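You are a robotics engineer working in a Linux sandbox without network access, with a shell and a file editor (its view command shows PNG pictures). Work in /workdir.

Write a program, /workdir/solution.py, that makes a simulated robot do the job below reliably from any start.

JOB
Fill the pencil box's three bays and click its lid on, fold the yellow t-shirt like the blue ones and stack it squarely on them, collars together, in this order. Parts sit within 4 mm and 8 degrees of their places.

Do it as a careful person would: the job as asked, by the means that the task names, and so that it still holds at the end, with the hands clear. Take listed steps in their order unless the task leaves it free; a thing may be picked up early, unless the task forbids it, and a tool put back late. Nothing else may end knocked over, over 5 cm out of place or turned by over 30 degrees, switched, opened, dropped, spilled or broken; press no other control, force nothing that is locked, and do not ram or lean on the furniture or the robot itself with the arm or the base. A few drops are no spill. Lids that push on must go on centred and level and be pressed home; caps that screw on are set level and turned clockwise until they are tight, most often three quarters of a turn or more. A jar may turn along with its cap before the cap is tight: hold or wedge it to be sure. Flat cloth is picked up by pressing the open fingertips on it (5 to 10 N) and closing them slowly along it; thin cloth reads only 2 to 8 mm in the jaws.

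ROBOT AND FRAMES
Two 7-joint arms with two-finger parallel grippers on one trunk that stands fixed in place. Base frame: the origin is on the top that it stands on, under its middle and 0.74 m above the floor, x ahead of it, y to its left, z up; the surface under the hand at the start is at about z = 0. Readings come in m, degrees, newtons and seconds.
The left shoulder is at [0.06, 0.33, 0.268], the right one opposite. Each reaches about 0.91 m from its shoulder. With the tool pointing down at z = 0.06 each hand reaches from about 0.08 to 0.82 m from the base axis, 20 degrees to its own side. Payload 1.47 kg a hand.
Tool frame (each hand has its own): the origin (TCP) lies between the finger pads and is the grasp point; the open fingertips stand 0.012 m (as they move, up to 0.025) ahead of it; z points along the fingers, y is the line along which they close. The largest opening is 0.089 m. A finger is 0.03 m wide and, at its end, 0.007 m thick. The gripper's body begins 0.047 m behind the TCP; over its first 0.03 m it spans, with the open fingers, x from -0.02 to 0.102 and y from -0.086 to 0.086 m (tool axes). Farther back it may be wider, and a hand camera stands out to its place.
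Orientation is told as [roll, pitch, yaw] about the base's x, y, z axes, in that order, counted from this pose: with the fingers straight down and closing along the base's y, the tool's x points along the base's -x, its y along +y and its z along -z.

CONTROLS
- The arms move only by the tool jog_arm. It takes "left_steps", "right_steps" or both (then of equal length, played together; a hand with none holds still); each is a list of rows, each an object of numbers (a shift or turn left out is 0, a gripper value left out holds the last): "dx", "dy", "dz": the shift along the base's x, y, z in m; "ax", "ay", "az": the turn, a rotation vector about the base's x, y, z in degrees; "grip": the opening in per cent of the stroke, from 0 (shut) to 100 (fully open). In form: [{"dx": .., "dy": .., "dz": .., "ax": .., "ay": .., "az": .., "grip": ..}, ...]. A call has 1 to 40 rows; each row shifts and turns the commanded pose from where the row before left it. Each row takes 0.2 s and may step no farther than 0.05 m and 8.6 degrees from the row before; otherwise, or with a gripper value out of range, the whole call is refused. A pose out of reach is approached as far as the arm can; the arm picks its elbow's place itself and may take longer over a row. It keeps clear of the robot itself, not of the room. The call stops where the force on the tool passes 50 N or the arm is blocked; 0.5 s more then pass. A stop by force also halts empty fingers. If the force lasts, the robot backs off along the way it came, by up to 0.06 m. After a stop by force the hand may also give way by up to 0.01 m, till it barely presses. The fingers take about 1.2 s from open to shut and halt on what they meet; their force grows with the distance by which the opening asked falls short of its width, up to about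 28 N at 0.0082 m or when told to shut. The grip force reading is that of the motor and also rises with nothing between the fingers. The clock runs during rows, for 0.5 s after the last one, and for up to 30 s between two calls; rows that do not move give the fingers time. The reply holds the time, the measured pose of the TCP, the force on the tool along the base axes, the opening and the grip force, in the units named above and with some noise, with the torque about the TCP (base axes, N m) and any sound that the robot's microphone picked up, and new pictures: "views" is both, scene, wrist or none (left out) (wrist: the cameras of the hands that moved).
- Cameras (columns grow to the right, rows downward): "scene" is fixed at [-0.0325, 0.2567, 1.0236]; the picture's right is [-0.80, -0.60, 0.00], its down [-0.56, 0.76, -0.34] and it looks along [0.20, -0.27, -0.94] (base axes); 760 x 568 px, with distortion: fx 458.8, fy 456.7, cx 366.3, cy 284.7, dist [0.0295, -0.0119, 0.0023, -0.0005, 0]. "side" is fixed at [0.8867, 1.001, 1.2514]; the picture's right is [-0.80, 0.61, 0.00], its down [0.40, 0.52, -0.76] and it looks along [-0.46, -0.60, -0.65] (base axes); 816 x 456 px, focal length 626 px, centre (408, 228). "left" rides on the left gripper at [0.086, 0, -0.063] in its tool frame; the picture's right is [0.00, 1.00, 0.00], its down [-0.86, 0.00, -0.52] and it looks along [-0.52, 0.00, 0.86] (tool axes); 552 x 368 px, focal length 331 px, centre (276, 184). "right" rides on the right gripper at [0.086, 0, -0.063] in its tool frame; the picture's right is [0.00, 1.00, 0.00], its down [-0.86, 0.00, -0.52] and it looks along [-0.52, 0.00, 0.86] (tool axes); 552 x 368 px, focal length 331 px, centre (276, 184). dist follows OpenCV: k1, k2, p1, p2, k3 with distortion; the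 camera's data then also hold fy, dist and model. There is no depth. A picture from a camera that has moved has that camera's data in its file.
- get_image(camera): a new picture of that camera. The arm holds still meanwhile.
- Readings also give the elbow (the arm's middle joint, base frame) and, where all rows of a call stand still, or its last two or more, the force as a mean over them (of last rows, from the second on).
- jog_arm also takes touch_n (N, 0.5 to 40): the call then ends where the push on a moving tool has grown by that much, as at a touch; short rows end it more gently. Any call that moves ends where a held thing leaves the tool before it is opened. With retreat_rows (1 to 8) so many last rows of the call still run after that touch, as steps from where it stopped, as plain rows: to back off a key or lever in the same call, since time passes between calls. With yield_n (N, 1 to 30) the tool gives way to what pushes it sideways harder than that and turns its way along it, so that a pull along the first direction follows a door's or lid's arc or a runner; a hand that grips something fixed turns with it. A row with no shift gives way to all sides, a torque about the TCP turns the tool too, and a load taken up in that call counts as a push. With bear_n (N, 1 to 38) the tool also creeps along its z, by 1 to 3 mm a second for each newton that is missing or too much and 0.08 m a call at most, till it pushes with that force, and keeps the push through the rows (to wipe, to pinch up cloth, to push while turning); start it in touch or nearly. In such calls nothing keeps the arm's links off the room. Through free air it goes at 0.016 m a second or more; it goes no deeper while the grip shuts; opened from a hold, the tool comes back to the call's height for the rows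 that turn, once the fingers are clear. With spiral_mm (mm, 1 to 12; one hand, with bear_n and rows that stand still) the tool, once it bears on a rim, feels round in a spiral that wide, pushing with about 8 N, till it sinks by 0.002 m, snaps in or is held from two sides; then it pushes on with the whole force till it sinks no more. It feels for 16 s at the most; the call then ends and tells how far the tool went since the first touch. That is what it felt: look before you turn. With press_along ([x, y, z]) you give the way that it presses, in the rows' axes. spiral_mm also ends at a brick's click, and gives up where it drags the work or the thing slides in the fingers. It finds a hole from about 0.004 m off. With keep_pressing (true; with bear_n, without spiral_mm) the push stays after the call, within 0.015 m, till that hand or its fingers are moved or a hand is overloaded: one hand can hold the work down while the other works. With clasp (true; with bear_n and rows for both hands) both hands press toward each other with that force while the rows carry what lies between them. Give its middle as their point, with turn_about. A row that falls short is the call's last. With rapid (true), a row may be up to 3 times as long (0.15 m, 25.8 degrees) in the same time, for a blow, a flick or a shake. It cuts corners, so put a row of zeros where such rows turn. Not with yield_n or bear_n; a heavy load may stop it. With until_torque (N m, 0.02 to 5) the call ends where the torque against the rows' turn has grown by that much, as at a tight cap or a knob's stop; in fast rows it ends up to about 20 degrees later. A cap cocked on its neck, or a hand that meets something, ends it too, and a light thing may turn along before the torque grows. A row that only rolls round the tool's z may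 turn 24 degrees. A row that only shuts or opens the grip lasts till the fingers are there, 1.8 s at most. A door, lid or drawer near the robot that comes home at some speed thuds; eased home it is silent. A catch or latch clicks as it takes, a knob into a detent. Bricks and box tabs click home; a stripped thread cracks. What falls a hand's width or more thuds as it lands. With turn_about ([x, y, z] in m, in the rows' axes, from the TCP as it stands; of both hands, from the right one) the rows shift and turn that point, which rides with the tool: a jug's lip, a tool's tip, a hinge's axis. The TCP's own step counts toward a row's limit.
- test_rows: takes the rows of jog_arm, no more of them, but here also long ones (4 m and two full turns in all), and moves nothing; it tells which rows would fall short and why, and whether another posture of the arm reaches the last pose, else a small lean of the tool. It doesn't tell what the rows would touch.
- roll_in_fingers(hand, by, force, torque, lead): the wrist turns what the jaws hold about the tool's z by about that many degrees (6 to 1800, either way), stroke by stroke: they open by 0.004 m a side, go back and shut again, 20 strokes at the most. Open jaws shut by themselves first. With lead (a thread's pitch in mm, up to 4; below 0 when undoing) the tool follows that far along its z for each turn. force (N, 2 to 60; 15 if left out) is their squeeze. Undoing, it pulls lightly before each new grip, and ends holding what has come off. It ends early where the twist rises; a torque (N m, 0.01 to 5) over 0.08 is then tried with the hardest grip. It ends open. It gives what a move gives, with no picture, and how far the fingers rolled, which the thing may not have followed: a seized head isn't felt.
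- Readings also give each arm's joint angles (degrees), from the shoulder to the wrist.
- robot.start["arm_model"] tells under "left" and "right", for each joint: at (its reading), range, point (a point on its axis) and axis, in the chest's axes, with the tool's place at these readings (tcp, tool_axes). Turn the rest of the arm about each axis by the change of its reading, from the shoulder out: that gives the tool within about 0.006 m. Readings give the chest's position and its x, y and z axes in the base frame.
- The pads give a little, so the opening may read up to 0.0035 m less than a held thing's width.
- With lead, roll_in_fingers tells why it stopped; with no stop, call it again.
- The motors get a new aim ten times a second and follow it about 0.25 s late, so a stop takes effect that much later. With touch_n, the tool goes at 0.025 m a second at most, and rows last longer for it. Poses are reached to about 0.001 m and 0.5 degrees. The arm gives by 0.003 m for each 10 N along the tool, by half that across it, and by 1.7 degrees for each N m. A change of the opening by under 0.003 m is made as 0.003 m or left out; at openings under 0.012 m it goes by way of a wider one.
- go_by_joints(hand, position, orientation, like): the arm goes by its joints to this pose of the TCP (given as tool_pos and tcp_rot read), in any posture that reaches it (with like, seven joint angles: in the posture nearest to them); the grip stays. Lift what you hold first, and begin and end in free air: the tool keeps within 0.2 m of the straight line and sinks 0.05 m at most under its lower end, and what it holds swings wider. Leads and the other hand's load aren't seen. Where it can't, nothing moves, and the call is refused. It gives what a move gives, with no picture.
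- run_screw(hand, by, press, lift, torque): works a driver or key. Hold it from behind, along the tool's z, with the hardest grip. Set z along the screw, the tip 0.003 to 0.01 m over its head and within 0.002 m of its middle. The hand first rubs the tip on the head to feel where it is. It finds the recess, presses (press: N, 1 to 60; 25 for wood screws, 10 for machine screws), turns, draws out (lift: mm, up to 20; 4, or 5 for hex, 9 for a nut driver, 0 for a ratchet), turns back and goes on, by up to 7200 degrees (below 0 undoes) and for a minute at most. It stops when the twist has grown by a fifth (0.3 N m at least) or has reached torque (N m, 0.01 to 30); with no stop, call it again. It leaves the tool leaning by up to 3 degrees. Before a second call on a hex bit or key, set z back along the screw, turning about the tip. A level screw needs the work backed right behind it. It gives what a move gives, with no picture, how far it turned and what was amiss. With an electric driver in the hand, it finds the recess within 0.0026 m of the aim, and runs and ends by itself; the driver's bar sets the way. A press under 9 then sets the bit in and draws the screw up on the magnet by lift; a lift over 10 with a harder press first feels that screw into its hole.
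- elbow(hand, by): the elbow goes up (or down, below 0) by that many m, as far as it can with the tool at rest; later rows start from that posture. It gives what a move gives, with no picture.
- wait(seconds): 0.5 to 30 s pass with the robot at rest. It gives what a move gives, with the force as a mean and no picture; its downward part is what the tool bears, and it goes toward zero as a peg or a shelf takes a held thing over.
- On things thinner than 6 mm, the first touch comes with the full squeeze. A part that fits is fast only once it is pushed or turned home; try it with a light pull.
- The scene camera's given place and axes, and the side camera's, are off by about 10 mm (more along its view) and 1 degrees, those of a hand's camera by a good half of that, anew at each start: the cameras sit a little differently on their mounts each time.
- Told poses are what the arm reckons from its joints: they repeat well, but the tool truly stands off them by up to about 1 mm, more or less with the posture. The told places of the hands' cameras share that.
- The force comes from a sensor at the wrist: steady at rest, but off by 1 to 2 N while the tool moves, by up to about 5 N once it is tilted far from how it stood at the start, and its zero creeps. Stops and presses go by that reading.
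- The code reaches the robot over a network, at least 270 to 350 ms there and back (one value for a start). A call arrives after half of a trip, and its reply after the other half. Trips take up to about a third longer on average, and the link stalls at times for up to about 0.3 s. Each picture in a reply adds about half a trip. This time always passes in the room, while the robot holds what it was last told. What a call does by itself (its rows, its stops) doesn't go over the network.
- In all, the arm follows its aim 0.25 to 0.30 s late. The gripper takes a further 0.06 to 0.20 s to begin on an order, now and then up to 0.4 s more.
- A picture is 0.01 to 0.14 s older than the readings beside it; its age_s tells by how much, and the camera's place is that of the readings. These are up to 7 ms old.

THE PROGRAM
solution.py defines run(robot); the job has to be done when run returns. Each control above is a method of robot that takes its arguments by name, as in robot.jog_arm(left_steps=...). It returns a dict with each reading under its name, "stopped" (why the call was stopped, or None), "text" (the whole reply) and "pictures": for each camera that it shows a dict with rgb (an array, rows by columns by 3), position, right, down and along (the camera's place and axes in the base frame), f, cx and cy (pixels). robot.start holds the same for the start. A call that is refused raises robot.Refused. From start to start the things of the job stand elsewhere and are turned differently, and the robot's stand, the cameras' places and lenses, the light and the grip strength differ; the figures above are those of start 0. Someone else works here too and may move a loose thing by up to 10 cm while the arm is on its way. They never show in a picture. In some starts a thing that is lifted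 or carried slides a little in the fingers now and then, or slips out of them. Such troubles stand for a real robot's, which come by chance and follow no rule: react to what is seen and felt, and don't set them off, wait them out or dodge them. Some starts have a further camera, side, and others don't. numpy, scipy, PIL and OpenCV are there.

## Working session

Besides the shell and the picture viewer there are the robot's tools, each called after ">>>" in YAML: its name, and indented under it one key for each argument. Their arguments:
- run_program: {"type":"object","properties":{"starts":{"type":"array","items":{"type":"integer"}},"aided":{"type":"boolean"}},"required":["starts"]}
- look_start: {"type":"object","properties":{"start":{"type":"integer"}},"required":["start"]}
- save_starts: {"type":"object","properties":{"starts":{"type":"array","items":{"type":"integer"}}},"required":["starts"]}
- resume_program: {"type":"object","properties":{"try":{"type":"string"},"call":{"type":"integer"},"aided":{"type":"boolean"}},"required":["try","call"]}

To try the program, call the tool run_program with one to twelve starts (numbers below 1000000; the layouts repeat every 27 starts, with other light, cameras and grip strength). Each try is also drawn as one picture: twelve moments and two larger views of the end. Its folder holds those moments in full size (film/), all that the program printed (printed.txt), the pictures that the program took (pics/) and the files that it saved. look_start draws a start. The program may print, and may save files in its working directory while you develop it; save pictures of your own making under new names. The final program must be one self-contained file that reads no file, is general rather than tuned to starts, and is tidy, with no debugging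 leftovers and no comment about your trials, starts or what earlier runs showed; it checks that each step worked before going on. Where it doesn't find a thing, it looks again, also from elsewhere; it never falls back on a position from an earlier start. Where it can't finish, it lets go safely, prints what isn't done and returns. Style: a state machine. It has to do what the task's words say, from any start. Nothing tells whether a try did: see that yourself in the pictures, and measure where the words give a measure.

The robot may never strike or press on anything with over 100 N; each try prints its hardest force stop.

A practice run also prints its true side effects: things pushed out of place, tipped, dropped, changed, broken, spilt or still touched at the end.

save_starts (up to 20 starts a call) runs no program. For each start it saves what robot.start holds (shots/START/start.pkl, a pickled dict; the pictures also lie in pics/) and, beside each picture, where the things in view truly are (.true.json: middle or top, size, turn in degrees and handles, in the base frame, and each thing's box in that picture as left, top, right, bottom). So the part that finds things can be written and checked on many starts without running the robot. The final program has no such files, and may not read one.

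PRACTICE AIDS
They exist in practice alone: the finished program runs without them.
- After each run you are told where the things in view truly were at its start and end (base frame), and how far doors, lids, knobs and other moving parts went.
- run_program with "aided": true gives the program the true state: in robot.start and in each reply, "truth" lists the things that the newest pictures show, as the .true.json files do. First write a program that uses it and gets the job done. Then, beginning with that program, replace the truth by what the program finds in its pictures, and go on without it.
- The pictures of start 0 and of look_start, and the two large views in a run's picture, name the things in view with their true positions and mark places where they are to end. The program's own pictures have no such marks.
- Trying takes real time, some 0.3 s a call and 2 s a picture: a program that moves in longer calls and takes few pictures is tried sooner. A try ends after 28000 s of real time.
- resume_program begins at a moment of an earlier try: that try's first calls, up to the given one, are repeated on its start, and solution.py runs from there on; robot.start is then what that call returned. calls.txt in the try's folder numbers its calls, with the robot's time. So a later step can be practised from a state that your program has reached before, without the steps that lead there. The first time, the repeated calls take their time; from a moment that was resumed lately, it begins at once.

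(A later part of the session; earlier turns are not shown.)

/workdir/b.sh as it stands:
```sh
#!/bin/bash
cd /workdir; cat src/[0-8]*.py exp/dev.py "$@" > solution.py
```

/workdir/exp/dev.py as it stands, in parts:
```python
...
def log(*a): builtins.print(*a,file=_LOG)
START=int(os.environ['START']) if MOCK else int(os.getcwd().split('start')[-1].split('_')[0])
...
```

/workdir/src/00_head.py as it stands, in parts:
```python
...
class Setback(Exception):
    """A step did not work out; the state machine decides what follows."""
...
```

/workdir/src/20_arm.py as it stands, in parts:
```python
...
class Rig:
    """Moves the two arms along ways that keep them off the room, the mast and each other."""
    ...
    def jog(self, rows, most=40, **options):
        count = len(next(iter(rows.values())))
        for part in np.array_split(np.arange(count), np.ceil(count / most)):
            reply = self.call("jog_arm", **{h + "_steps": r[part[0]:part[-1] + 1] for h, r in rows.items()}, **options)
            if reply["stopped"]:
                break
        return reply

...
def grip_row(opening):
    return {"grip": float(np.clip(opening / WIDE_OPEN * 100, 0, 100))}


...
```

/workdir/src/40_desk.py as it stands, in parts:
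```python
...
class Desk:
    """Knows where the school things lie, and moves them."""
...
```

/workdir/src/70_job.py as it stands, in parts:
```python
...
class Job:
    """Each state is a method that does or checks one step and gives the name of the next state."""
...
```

```bash
cd /workdir && tail -22 runs/027_start66/log.txt | cut -c1-200; echo; grep -A14 "STATE press" runs/024_start67/log.txt | cut -c1-200
```

```text
  #180 jog_arm real 2.3 (576) t=417.7  ('l', [0.2597, 0.4767, 0.0618], [0.1, -0.1, -0.3], 0.058)
  #181 jog_arm real 1.9 (578) t=418.8  ('l', [0.2609, 0.4762, 0.0609], [0.1, 0.1, -0.3], 0.058)
  #182 jog_arm real 2.4 (580) t=419.9  ('l', [0.2596, 0.4751, 0.0618], [0.2, -0.1, -0.1], 0.058)
  #183 jog_arm real 6.3 (587) t=422.7  ('l', [0.2594, 0.475, 0.0499], [0.1, 0.0, -0.1], 0.058)
  #184 jog_arm real 1.8 (589) t=423.8  ('l', [0.2599, 0.4765, 0.0493], [0.0, 0.0, -0.1], 0.058)
  #185 jog_arm real 2.9 (591) t=424.9  ('l', [0.2597, 0.476, 0.0499], [-0.1, -0.2, -0.1], 0.058)
  #186 jog_arm real 2.5 (594) t=426.1  ('l', [0.2595, 0.4761, 0.0495], [0.1, -0.1, -0.1], 0.058)
  #187 jog_arm real 7.9 (602) t=429.8 stopped in row 14 (left hand): the force on the tool changed by as much as was asked; the  ('l', [0.2598, 0.4765, 0.0379], [0.1, 0.1, 1.0], 0.058)
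  #188 jog_arm real 3.5 (605) t=431.5  ('l', [0.2599, 0.4763, 0.0389], [0.0, -0.1, 0.1], 0.064)
  #189 jog_arm real 2.2 (607) t=433.2  ('l', [0.2597, 0.475, 0.107], [0.0, 0.1, -0.2], 0.064)
STATE press 1 call 189 real 607 t 433.2
PLANS [('l', 0.2, 0, [0])]
  #190 go_by_joints real 3.3 (612) t=435.4  ('l', [0.2596, 0.4761, 0.1233], [-0.1, -0.2, 0.0], 0.064)
  #191 jog_arm real 3.7 (615) t=437.4  ('l', [0.2597, 0.4763, 0.1232], [0.1, -0.2, 0.1], 0.0)
  #192 jog_arm real 2.0 (617) t=438.8  ('l', [0.2602, 0.4754, 0.0667], [0.0, -0.1, 0.4], 0.0)
  #193 jog_arm real 4.5 (622) t=441.3 stopped in row 8 (left hand): the force on the tool changed by as much as was asked; the c ('l', [0.2603, 0.4755, 0.0554], [-0.1, -0.1, 1.2], 0.0)
HEARD 193 snap
  #194 jog_arm real 7.0 (629) t=444.2  ('l', [0.2632, 0.4775, 0.0549], [-5.8, -3.9, 30.1], 0.0)
  #195 jog_arm real 2.6 (631) t=445.3  ('l', [0.2613, 0.4768, 0.0556], [1.5, 1.0, 4.6], 0.0)
  #196 jog_arm real 3.3 (635) t=446.7 stopped in row 2 (left hand): the force on the tool changed by as much as was asked; the c ('l', [0.2603, 0.476, 0.0556], [0.8, 0.4, 1.5], 0.0)
  #197 jog_arm real 3.9 (639) t=448.1  ('l', [0.2591, 0.4756, 0.139], [0.1, 0.0, -0.2], 0.0)
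LIDTOP 0.0305

STATE press 1 call 214 real 515 t 341.2
PLANS [('l', 0.4, 0, [0])]
  #215 go_by_joints real 2.6 (518) t=343.2  ('l', [0.1993, 0.4561, 0.1234], [-0.5, -0.3, -0.1], 0.064)
  #216 jog_arm real 3.5 (522) t=345.2  ('l', [0.1993, 0.4561, 0.1233], [-0.4, -0.2, 0.1], 0.0)
  #217 jog_arm real 2.0 (524) t=346.5  ('l', [0.198, 0.4556, 0.0671], [-0.1, -0.3, 0.2], 0.0)
  #218 jog_arm real 3.6 (528) t=349.0 stopped in row 8 (left hand): the force on the tool changed by as much as was asked; the c ('l', [0.1983, 0.4557, 0.0555], [-0.3, -0.1, 0.8], 0.0)
  #219 jog_arm real 5.4 (533) t=351.8  ('l', [0.1994, 0.4558, 0.0539], [-4.9, -2.6, 29.7], 0.0)
HEARD 219 snap
  #220 jog_arm real 1.9 (535) t=352.9  ('l', [0.1988, 0.4562, 0.0545], [0.1, -0.2, 1.0], 0.0)
  #221 jog_arm real 2.9 (538) t=354.3 stopped in row 3 (left hand): the force on the tool changed by as much as was asked; the c ('l', [0.1985, 0.4561, 0.0545], [-0.3, 0.0, 0.8], 0.0)
  #222 jog_arm real 3.0 (541) t=355.7  ('l', [0.1987, 0.456, 0.1397], [-0.2, -0.3, -0.2], 0.0)
LIDTOP 0.0295
STATE find_pile 1 call 222 real 541 t 355.7
  #223 get_image real 2.4 (543) t=None 
  #224 go_by_joints real 4.6 (548) t=358.9  ('r', [0.0233, -0.138, 0.2614], [0.2, 0.6, 0.3], 0.0887)
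```

```bash
cd /workdir && cat > exp/drop.py <<'EOF'
Job.find_pile=lambda self:(print('pencil box done'),'done')[1]
_rng=np.random.default_rng(START); _dropped=set(); _cur=[None]
_pick=Desk.pick
def _p(self,plan,item,*a):
    _cur[0]=(plan,item) if item.name not in _dropped else None
    try: return _pick(self,plan,item,*a)
    finally: _cur[0]=None
Desk.pick=_p
_follow=Rig.follow
def _f(self,hand,poses,step=0.045,**k):
    if step==0.035 and _cur[0]:
        plan,item=_cur[0]; _dropped.add(item.name)
        rows=self.rows({hand:poses+[plan.poses[6]]},step); n=len(rows[hand]); at=int(_rng.integers(0,n))
        rows[hand][at].update(grip_row(item.span+0.012)); rows[hand]=rows[hand][:at+3]+[{},{},grip_row(0)]
        self.jog(rows); log('DROP',item,at,n); raise Setback('dropped for practice')
    return _follow(self,hand,poses,step,**k)
Rig.follow=_f
EOF
./b.sh exp/drop.py
```

```text
(no output)
```

>>> run_program:
  starts: [1,5,6,12,13,20,21,22,23,26,11,33]
  aided: true

```text
start 1: the program ran to its end; ended at 1459 s after 901 calls; force stops 0; side effects: none; picture: runs/028_start1/film.png
truly, at the start (base frame, m): pencil box middle [0.292, 0.092, 0.007], turned 159.0 degrees; flat highlighter middle [0.244, -0.025, 0.014], turned 135.0 degrees; small glue stick middle [0.234, -0.085, 0.016], turned 135.0 degrees; school eraser middle [0.393, -0.113, 0.008], turned -132.0 degrees; pencil box lid middle [0.166, -0.102, 0.019], turned 135.0 degrees; yellow t-shirt middle [-0.073, 0.165, 0.032], its own corners (two of the hem, then the upper outer ends) [[-0.01, 0.213, 0.001], [-0.065, 0.166, 0.001], [-0.169, 0.219, 0.001], [0.015, 0.132, 0.001]], the middle of its top edge [-0.155, 0.137, 0.005], 21% lying open; school things board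 middle [0.202, -0.067, 0.006], turned 135.0 degrees
truly, at the end (base frame, m): pencil box middle [0.298, 0.086, 0.007], turned 170.0 degrees; flat highlighter middle [0.243, -0.025, 0.014], turned 135.0 degrees; small glue stick middle [0.234, -0.085, 0.016], turned 135.0 degrees; school eraser middle [0.174, 0.095, 0.01], turned 169.0 degrees; pencil box lid middle [0.166, -0.102, 0.019], turned 135.0 degrees; yellow t-shirt middle [-0.073, 0.165, 0.032], its own corners (two of the hem, then the upper outer ends) [[-0.01, 0.213, 0.001], [-0.065, 0.166, 0.001], [-0.169, 0.219, 0.001], [0.015, 0.132, 0.001]], the middle of its top edge [-0.155, 0.137, 0.005], 21% lying open; school things board middle [0.202, -0.067, 0.006], turned 135.0 degrees
truly, parts that move: pedal bin lid turns from 0 (shut) to 94 (open) degrees: -0 at the start, -0 to -0 on the way, -0 at the end
Not done: fill the pencil box; click its lid on; fold the yellow t-shirt; stack it squarely on the blue ones (overview: the eraser does not lie down in its bay).

start 5: the program ran to its end; ended at 1261 s after 684 calls; force stops 0; side effects: pb eraser on the floor; picture: runs/028_start5/film.png
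truly, at the start (base frame, m): pencil box middle [0.331, 0.006, 0.007], turned 127.0 degrees; flat highlighter middle [0.281, -0.071, 0.014], turned 130.0 degrees; small glue stick middle [0.265, -0.13, 0.016], turned 130.0 degrees; school eraser middle [0.477, -0.009, 0.008], turned 132.0 degrees; pencil box lid middle [0.197, -0.142, 0.019], turned 130.0 degrees; yellow t-shirt middle [-0.071, 0.142, 0.032], its own corners (two of the hem, then the upper outer ends) [[-0.004, 0.185, 0.001], [-0.063, 0.143, 0.001], [-0.162, 0.204, 0.001], [0.015, 0.102, 0.001]], the middle of its top edge [-0.155, 0.121, 0.005], 20% lying open; school things board middle [0.235, -0.109, 0.006], turned 130.0 degrees
truly, at the end (base frame, m): pencil box middle [0.331, 0.006, 0.007], turned 127.0 degrees; flat highlighter middle [0.281, -0.071, 0.014], turned 130.0 degrees; small glue stick middle [0.265, -0.13, 0.016], turned 130.0 degrees; school eraser middle [0.408, 0.123, -0.732], turned -90.0 degrees; pencil box lid middle [0.197, -0.142, 0.019], turned 130.0 degrees; yellow t-shirt middle [-0.071, 0.142, 0.032], its own corners (two of the hem, then the upper outer ends) [[-0.004, 0.185, 0.001], [-0.063, 0.143, 0.001], [-0.162, 0.204, 0.001], [0.015, 0.102, 0.001]], the middle of its top edge [-0.155, 0.121, 0.005], 20% lying open; school things board middle [0.235, -0.109, 0.006], turned 130.0 degrees
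truly, parts that move: pedal bin lid turns from 0 (shut) to 94 (open) degrees: -0 at the start, -0 to -0 on the way, -0 at the end
Not done: fill the pencil box; click its lid on; fold the yellow t-shirt; stack it squarely on the blue ones (overview: nowhere to be seen: eraser).

start 6: the program ran to its end; ended at 1005 s after 544 calls; force stops 0; side effects: none; picture: runs/028_start6/film.png
truly, at the start (base frame, m): pencil box middle [0.326, 0.038, 0.007], turned 130.0 degrees; flat highlighter middle [0.15, 0.045, 0.008], turned -108.0 degrees; small glue stick middle [0.269, -0.12, 0.016], turned 135.0 degrees; school eraser middle [0.343, -0.112, 0.014], turned -114.0 degrees; pencil box lid middle [0.202, -0.138, 0.019], turned 135.0 degrees; yellow t-shirt middle [-0.004, 0.153, 0.032], its own corners (two of the hem, then the upper outer ends) [[0.059, 0.202, 0.001], [0.004, 0.154, 0.001], [-0.101, 0.204, 0.001], [0.086, 0.122, 0.001]], the middle of its top edge [-0.085, 0.123, 0.005], 20% lying open; school things board middle [0.237, -0.102, 0.006], turned 135.0 degrees
truly, at the end (base frame, m): pencil box middle [0.329, 0.036, 0.007], turned 130.0 degrees; flat highlighter middle [0.255, 0.002, 0.008], turned -44.0 degrees; small glue stick middle [0.353, 0.025, 0.014], turned 131.0 degrees; school eraser middle [0.312, 0.075, 0.012], turned -49.0 degrees; pencil box lid middle [0.198, -0.144, 0.019], turned 136.0 degrees; yellow t-shirt middle [-0.004, 0.153, 0.032], its own corners (two of the hem, then the upper outer ends) [[0.059, 0.202, 0.001], [0.004, 0.154, 0.001], [-0.101, 0.204, 0.001], [0.086, 0.122, 0.001]], the middle of its top edge [-0.085, 0.123, 0.005], 20% lying open; school things board middle [0.232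, -0.11, 0.006], turned 136.0 degrees
truly, parts that move: pedal bin lid turns from 0 (shut) to 94 (open) degrees: -0 at the start, -0 to -0 on the way, -0 at the end
Not done: fill the pencil box; click its lid on; fold the yellow t-shirt; stack it squarely on the blue ones (overview: dropped for practice).

start 12: the program ran to its end; ended at 1009 s after 581 calls; force stops 0; side effects: none; picture: runs/028_start12/film.png
truly, at the start (base frame, m): pencil box middle [0.257, 0.474, 0.007], turned -124.0 degrees; flat highlighter middle [0.314, 0.384, 0.014], turned -140.0 degrees; small glue stick middle [0.373, 0.369, 0.016], turned -140.0 degrees; school eraser middle [0.117, 0.459, 0.008], turned -4.0 degrees; pencil box lid middle [0.385, 0.3, 0.019], turned -140.0 degrees; yellow t-shirt middle [0.143, 0.033, 0.032], its own corners (two of the hem, then the upper outer ends) [[0.103, 0.102, 0.001], [0.143, 0.041, 0.001], [0.079, -0.056, 0.001], [0.186, 0.118, 0.001]], the middle of its top edge [0.162, -0.052, 0.005], 20% lying open
truly, at the end (base frame, m): pencil box middle [0.258, 0.479, 0.007], turned -123.0 degrees; flat highlighter middle [0.268, 0.472, 0.012], turned -123.0 degrees; small glue stick middle [0.261, 0.507, 0.014], turned 57.0 degrees; school eraser middle [0.225, 0.452, 0.012], turned 57.0 degrees; pencil box lid middle [0.385, 0.3, 0.019], turned -140.0 degrees; yellow t-shirt middle [0.143, 0.033, 0.032], its own corners (two of the hem, then the upper outer ends) [[0.103, 0.102, 0.001], [0.143, 0.041, 0.001], [0.079, -0.056, 0.001], [0.186, 0.118, 0.001]], the middle of its top edge [0.162, -0.052, 0.005], 20% lying open; school things board middle [0.353, 0.338, 0.006], turned -140.0 degrees
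Not done: fill the pencil box; click its lid on; fold the yellow t-shirt; stack it squarely on the blue ones (overview: something is in the way of the fingers at the highlighter).

start 13: the program ran to its end; ended at 1239 s after 703 calls; force stops 0; side effects: none; picture: runs/028_start13/film.png
truly, at the start (base frame, m): pencil box middle [0.199, 0.456, 0.007], turned -115.0 degrees; flat highlighter middle [0.308, 0.385, 0.014], turned -135.0 degrees; small glue stick middle [0.368, 0.375, 0.016], turned -135.0 degrees; school eraser middle [0.346, 0.17, 0.008], turned -163.0 degrees; pencil box lid middle [0.385, 0.308, 0.019], turned -135.0 degrees; yellow t-shirt middle [0.135, 0.065, 0.032], its own corners (two of the hem, then the upper outer ends) [[0.088, 0.13, 0.001], [0.134, 0.073, 0.001], [0.078, -0.029, 0.001], [0.17, 0.153, 0.001]], the middle of its top edge [0.161, -0.018, 0.005], 21% lying open; school things board middle [0.35, 0.343, 0.006], turned -135.0 degrees
truly, at the end (base frame, m): pencil box middle [0.19, 0.461, 0.007], turned -112.0 degrees; flat highlighter middle [0.202, 0.455, 0.014], turned 68.0 degrees; small glue stick middle [0.188, 0.487, 0.014], turned 68.0 degrees; school eraser middle [0.164, 0.427, 0.012], turned -112.0 degrees; pencil box lid middle [0.386, 0.307, 0.019], turned -135.0 degrees; yellow t-shirt middle [0.135, 0.065, 0.032], its own corners (two of the hem, then the upper outer ends) [[0.088, 0.13, 0.001], [0.134, 0.073, 0.001], [0.078, -0.029, 0.001], [0.17, 0.153, 0.001]], the middle of its top edge [0.161, -0.018, 0.005], 21% lying open; school things board middle [0.35, 0.342, 0.006], turned -135.0 degrees
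truly, parts that move: pedal bin lid turns from 0 (shut) to 94 (open) degrees: -0 at the start, -0 to -0 on the way, -0 at the end
Not done: fill the pencil box; click its lid on; fold the yellow t-shirt; stack it squarely on the blue ones (overview: something is in the way of the fingers at the highlighter).

start 20: the program ran to its end; ended at 754 s after 434 calls; force stops 0; side effects: none; picture: runs/028_start20/film.png
truly, at the start (base frame, m): pencil box middle [0.303, 0.034, 0.007], turned 129.0 degrees; flat highlighter middle [0.234, -0.021, 0.014], turned 138.0 degrees; small glue stick middle [0.227, -0.081, 0.016], turned 138.0 degrees; school eraser middle [0.434, -0.005, 0.008], turned 97.0 degrees; pencil box lid middle [0.16, -0.102, 0.019], turned 138.0 degrees; yellow t-shirt middle [-0.082, 0.144, 0.032], its own corners (two of the hem, then the upper outer ends) [[-0.016, 0.187, 0.001], [-0.074, 0.144, 0.001], [-0.174, 0.205, 0.001], [0.004, 0.105, 0.001]], the middle of its top edge [-0.166, 0.122, 0.005], 21% lying open; school things board middle [0.194, -0.065, 0.006], turned 138.0 degrees
truly, at the end (base frame, m): pencil box middle [0.308, 0.037, 0.007], turned 130.0 degrees; flat highlighter middle [0.299, 0.029, 0.012], turned 130.0 degrees; small glue stick middle [0.333, 0.026, 0.014], turned 130.0 degrees; school eraser middle [0.291, 0.076, 0.012], turned 130.0 degrees; pencil box lid middle [0.308, 0.037, 0.018], turned 130.0 degrees; yellow t-shirt middle [-0.082, 0.144, 0.032], its own corners (two of the hem, then the upper outer ends) [[-0.016, 0.187, 0.001], [-0.074, 0.144, 0.001], [-0.174, 0.205, 0.001], [0.004, 0.105, 0.001]], the middle of its top edge [-0.166, 0.122, 0.005], 21% lying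 open; school things board middle [0.189, -0.069, 0.006], turned 137.0 degrees
truly, parts that move: pedal bin lid turns from 0 (shut) to 94 (open) degrees: -0 at the start, -0 to -0 on the way, -0 at the end
pencil box done

start 21: the program ran to its end; ended at 759 s after 456 calls; force stops 0; side effects: none; picture: runs/028_start21/film.png
truly, at the start (base frame, m): pencil box middle [0.335, 0.045, 0.007], turned 148.0 degrees; flat highlighter middle [0.239, -0.021, 0.014], turned 136.0 degrees; small glue stick middle [0.229, -0.081, 0.016], turned 136.0 degrees; school eraser middle [0.175, -0.296, 0.008], turned 168.0 degrees; pencil box lid middle [0.162, -0.1, 0.019], turned 136.0 degrees; yellow t-shirt middle [-0.068, 0.156, 0.032], its own corners (two of the hem, then the upper outer ends) [[-0.001, 0.198, 0.001], [-0.061, 0.157, 0.001], [-0.159, 0.22, 0.001], [0.017, 0.115, 0.001]], the middle of its top edge [-0.153, 0.137, 0.005], 20% lying open; school things board middle [0.197, -0.064, 0.006], turned 136.0 degrees
truly, at the end (base frame, m): pencil box middle [0.34, 0.055, 0.007], turned 148.0 degrees; flat highlighter middle [0.334, 0.045, 0.012], turned 148.0 degrees; small glue stick middle [0.366, 0.052, 0.014], turned 148.0 degrees; school eraser middle [0.312, 0.086, 0.012], turned 148.0 degrees; pencil box lid middle [0.34, 0.055, 0.017], turned 148.0 degrees; yellow t-shirt middle [-0.068, 0.156, 0.032], its own corners (two of the hem, then the upper outer ends) [[-0.001, 0.198, 0.001], [-0.061, 0.157, 0.001], [-0.159, 0.22, 0.001], [0.017, 0.115, 0.001]], the middle of its top edge [-0.153, 0.137, 0.005], 20% lying open; school things board middle [0.198, -0.064, 0.006], turned 137.0 degrees
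pencil box done

start 22: the program ran to its end; ended at 853 s after 481 calls; force stops 0; side effects: none; picture: runs/028_start22/film.png
truly, at the start (base frame, m): pencil box middle [0.274, 0.063, 0.007], turned 143.0 degrees; flat highlighter middle [0.244, -0.025, 0.014], turned 135.0 degrees; small glue stick middle [0.234, -0.085, 0.016], turned 135.0 degrees; school eraser middle [0.136, -0.196, 0.008], turned 115.0 degrees; pencil box lid middle [0.166, -0.103, 0.019], turned 135.0 degrees; yellow t-shirt middle [-0.09, 0.168, 0.032], its own corners (two of the hem, then the upper outer ends) [[-0.042, 0.232, 0.001], [-0.082, 0.172, 0.001], [-0.197, 0.193, 0.001], [0.005, 0.162, 0.001]], the middle of its top edge [-0.161, 0.119, 0.005], 20% lying open; school things board middle [0.202, -0.067, 0.006], turned 135.0 degrees
truly, at the end (base frame, m): pencil box middle [0.273, 0.062, 0.007], turned 137.0 degrees; flat highlighter middle [0.239, -0.028, 0.008], turned 133.0 degrees; small glue stick middle [0.3, 0.054, 0.014], turned 137.0 degrees; school eraser middle [0.251, 0.098, 0.012], turned 137.0 degrees; pencil box lid middle [0.144, -0.132, 0.019], turned 133.0 degrees; yellow t-shirt middle [-0.09, 0.168, 0.032], its own corners (two of the hem, then the upper outer ends) [[-0.042, 0.232, 0.001], [-0.082, 0.172, 0.001], [-0.197, 0.193, 0.001], [0.005, 0.162, 0.001]], the middle of its top edge [-0.161, 0.119, 0.005], 20% lying open; school things board middle [0.178, -0.101, 0.006], turned 133.0 degrees
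truly, parts that move: pedal bin lid turns from 0 (shut) to 94 (open) degrees: -0 at the start, -0 to -0 on the way, -0 at the end
Not done: fill the pencil box; click its lid on; fold the yellow t-shirt; stack it squarely on the blue ones (overview: something is in the way of the fingers at the highlighter).

start 23: the program ran to its end; ended at 853 s after 485 calls; force stops 1, the hardest at 50 N; side effects: none; picture: runs/028_start23/film.png
truly, at the start (base frame, m): pencil box middle [0.306, 0.086, 0.007], turned 133.0 degrees; flat highlighter middle [0.245, -0.026, 0.014], turned 130.0 degrees; small glue stick middle [0.229, -0.085, 0.016], turned 130.0 degrees; school eraser middle [0.102, 0.02, 0.008], turned 62.0 degrees; pencil box lid middle [0.161, -0.096, 0.019], turned 130.0 degrees; yellow t-shirt middle [-0.056, 0.167, 0.032], its own corners (two of the hem, then the upper outer ends) [[0.008, 0.213, 0.001], [-0.049, 0.167, 0.001], [-0.151, 0.223, 0.001], [0.031, 0.132, 0.001]], the middle of its top edge [-0.139, 0.14, 0.005], 21% lying open; school things board middle [0.199, -0.064, 0.006], turned 130.0 degrees
truly, at the end (base frame, m): pencil box middle [0.311, 0.093, 0.007], turned 134.0 degrees; flat highlighter middle [0.303, 0.084, 0.012], turned 133.0 degrees; small glue stick middle [0.336, 0.084, 0.014], turned 134.0 degrees; school eraser middle [0.291, 0.131, 0.012], turned -46.0 degrees; pencil box lid middle [0.311, 0.093, 0.017], turned 134.0 degrees; yellow t-shirt middle [-0.056, 0.167, 0.032], its own corners (two of the hem, then the upper outer ends) [[0.008, 0.213, 0.001], [-0.049, 0.167, 0.001], [-0.151, 0.223, 0.001], [0.031, 0.132, 0.001]], the middle of its top edge [-0.139, 0.14, 0.005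], 21% lying open; school things board middle [0.157, -0.107, 0.006], turned 131.0 degrees
pencil box done

start 26: the program ran to its end; ended at 750 s after 483 calls; force stops 0; side effects: none; picture: runs/028_start26/film.png
truly, at the start (base frame, m): pencil box middle [0.293, 0.501, 0.007], turned -150.0 degrees; flat highlighter middle [0.204, 0.523, 0.008], turned 40.0 degrees; small glue stick middle [0.438, 0.446, 0.016], turned -135.0 degrees; school eraser middle [0.6, 0.401, 0.008], turned 77.0 degrees; pencil box lid middle [0.456, 0.378, 0.019], turned -135.0 degrees; yellow t-shirt middle [0.208, 0.117, 0.032], its own corners (two of the hem, then the upper outer ends) [[0.156, 0.177, 0.001], [0.207, 0.125, 0.001], [0.159, 0.018, 0.001], [0.236, 0.207, 0.001]], the middle of its top edge [0.24, 0.036, 0.005], 20% lying open
truly, at the end (base frame, m): pencil box middle [0.292, 0.503, 0.007], turned -152.0 degrees; flat highlighter middle [0.204, 0.523, 0.008], turned 40.0 degrees; small glue stick middle [0.438, 0.446, 0.016], turned -135.0 degrees; school eraser middle [0.262, 0.411, 0.022], turned -146.0 degrees; pencil box lid middle [0.456, 0.378, 0.019], turned -135.0 degrees; yellow t-shirt middle [0.208, 0.117, 0.032], its own corners (two of the hem, then the upper outer ends) [[0.156, 0.177, 0.001], [0.207, 0.125, 0.001], [0.159, 0.018, 0.001], [0.236, 0.207, 0.001]], the middle of its top edge [0.24, 0.036, 0.005], 20% lying open; folded t-shirt middle [-0.188, -0.07, 0.037], turned -134.0 degrees
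Not done: fill the pencil box; click its lid on; fold the yellow t-shirt; stack it squarely on the blue ones (overview: nowhere to be seen: eraser).

start 11: the program ran to its end; ended at 821 s after 509 calls; force stops 0; side effects: none; picture: runs/028_start11/film.png
truly, at the start (base frame, m): pencil box middle [0.406, -0.031, 0.007], turned 135.0 degrees; flat highlighter middle [0.445, 0.031, 0.008], turned -38.0 degrees; small glue stick middle [0.304, -0.155, 0.016], turned 135.0 degrees; school eraser middle [0.227, 0.051, 0.008], turned -73.0 degrees; pencil box lid middle [0.237, -0.173, 0.019], turned 135.0 degrees; yellow t-shirt middle [0.04, 0.119, 0.032], its own corners (two of the hem, then the upper outer ends) [[0.096, 0.175, 0.001], [0.047, 0.121, 0.001], [-0.062, 0.16, 0.001], [0.132, 0.098, 0.001]], the middle of its top edge [-0.038, 0.08, 0.005], 21% lying open; school things board middle [0.272, -0.138, 0.006], turned 135.0 degrees
truly, at the end (base frame, m): pencil box middle [0.414, -0.028, 0.007], turned 135.0 degrees; flat highlighter middle [0.405, -0.038, 0.014], turned -45.0 degrees; small glue stick middle [0.44, -0.038, 0.014], turned 135.0 degrees; school eraser middle [0.393, 0.009, 0.012], turned -45.0 degrees; pencil box lid middle [0.236, -0.174, 0.019], turned 135.0 degrees; yellow t-shirt middle [0.04, 0.119, 0.032], its own corners (two of the hem, then the upper outer ends) [[0.096, 0.175, 0.001], [0.047, 0.121, 0.001], [-0.062, 0.16, 0.001], [0.132, 0.098, 0.001]], the middle of its top edge [-0.038, 0.08, 0.005], 21% lying open; school things board middle [0.271, -0.139, 0.006], turned 135.0 degrees
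Not done: fill the pencil box; click its lid on; fold the yellow t-shirt; stack it squarely on the blue ones (overview: something is in the way of the fingers at the highlighter).

start 33: the program ran to its end; ended at 1097 s after 639 calls; force stops 0; side effects: none; picture: runs/028_start33/film.png
truly, at the start (base frame, m): pencil box middle [0.326, 0.038, 0.007], turned 130.0 degrees; flat highlighter middle [0.15, 0.045, 0.008], turned -108.0 degrees; small glue stick middle [0.269, -0.12, 0.016], turned 135.0 degrees; school eraser middle [0.343, -0.112, 0.014], turned -114.0 degrees; pencil box lid middle [0.202, -0.138, 0.019], turned 135.0 degrees; yellow t-shirt middle [-0.004, 0.153, 0.032], its own corners (two of the hem, then the upper outer ends) [[0.059, 0.202, 0.001], [0.004, 0.154, 0.001], [-0.101, 0.204, 0.001], [0.086, 0.122, 0.001]], the middle of its top edge [-0.085, 0.123, 0.005], 20% lying open; school things board middle [0.237, -0.102, 0.006], turned 135.0 degrees
truly, at the end (base frame, m): pencil box middle [0.328, 0.037, 0.007], turned 131.0 degrees; flat highlighter middle [0.15, 0.045, 0.008], turned -108.0 degrees; small glue stick middle [0.269, -0.12, 0.016], turned 135.0 degrees; school eraser middle [0.311, 0.076, 0.014], turned -49.0 degrees; pencil box lid middle [0.202, -0.138, 0.019], turned 135.0 degrees; yellow t-shirt middle [-0.004, 0.153, 0.032], its own corners (two of the hem, then the upper outer ends) [[0.059, 0.202, 0.001], [0.004, 0.154, 0.001], [-0.101, 0.204, 0.001], [0.086, 0.122, 0.001]], the middle of its top edge [-0.085, 0.123, 0.005], 20% lying open; school things board middle [0.237, -0.102, 0.006], turned 135.0 degrees
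truly, parts that move: pedal bin lid turns from 0 (shut) to 94 (open) degrees: -0 at the start, -0 to -0 on the way, -0 at the end
Not done: fill the pencil box; click its lid on; fold the yellow t-shirt; stack it squarely on the blue ones (overview: the eraser does not lie down in its bay).
```

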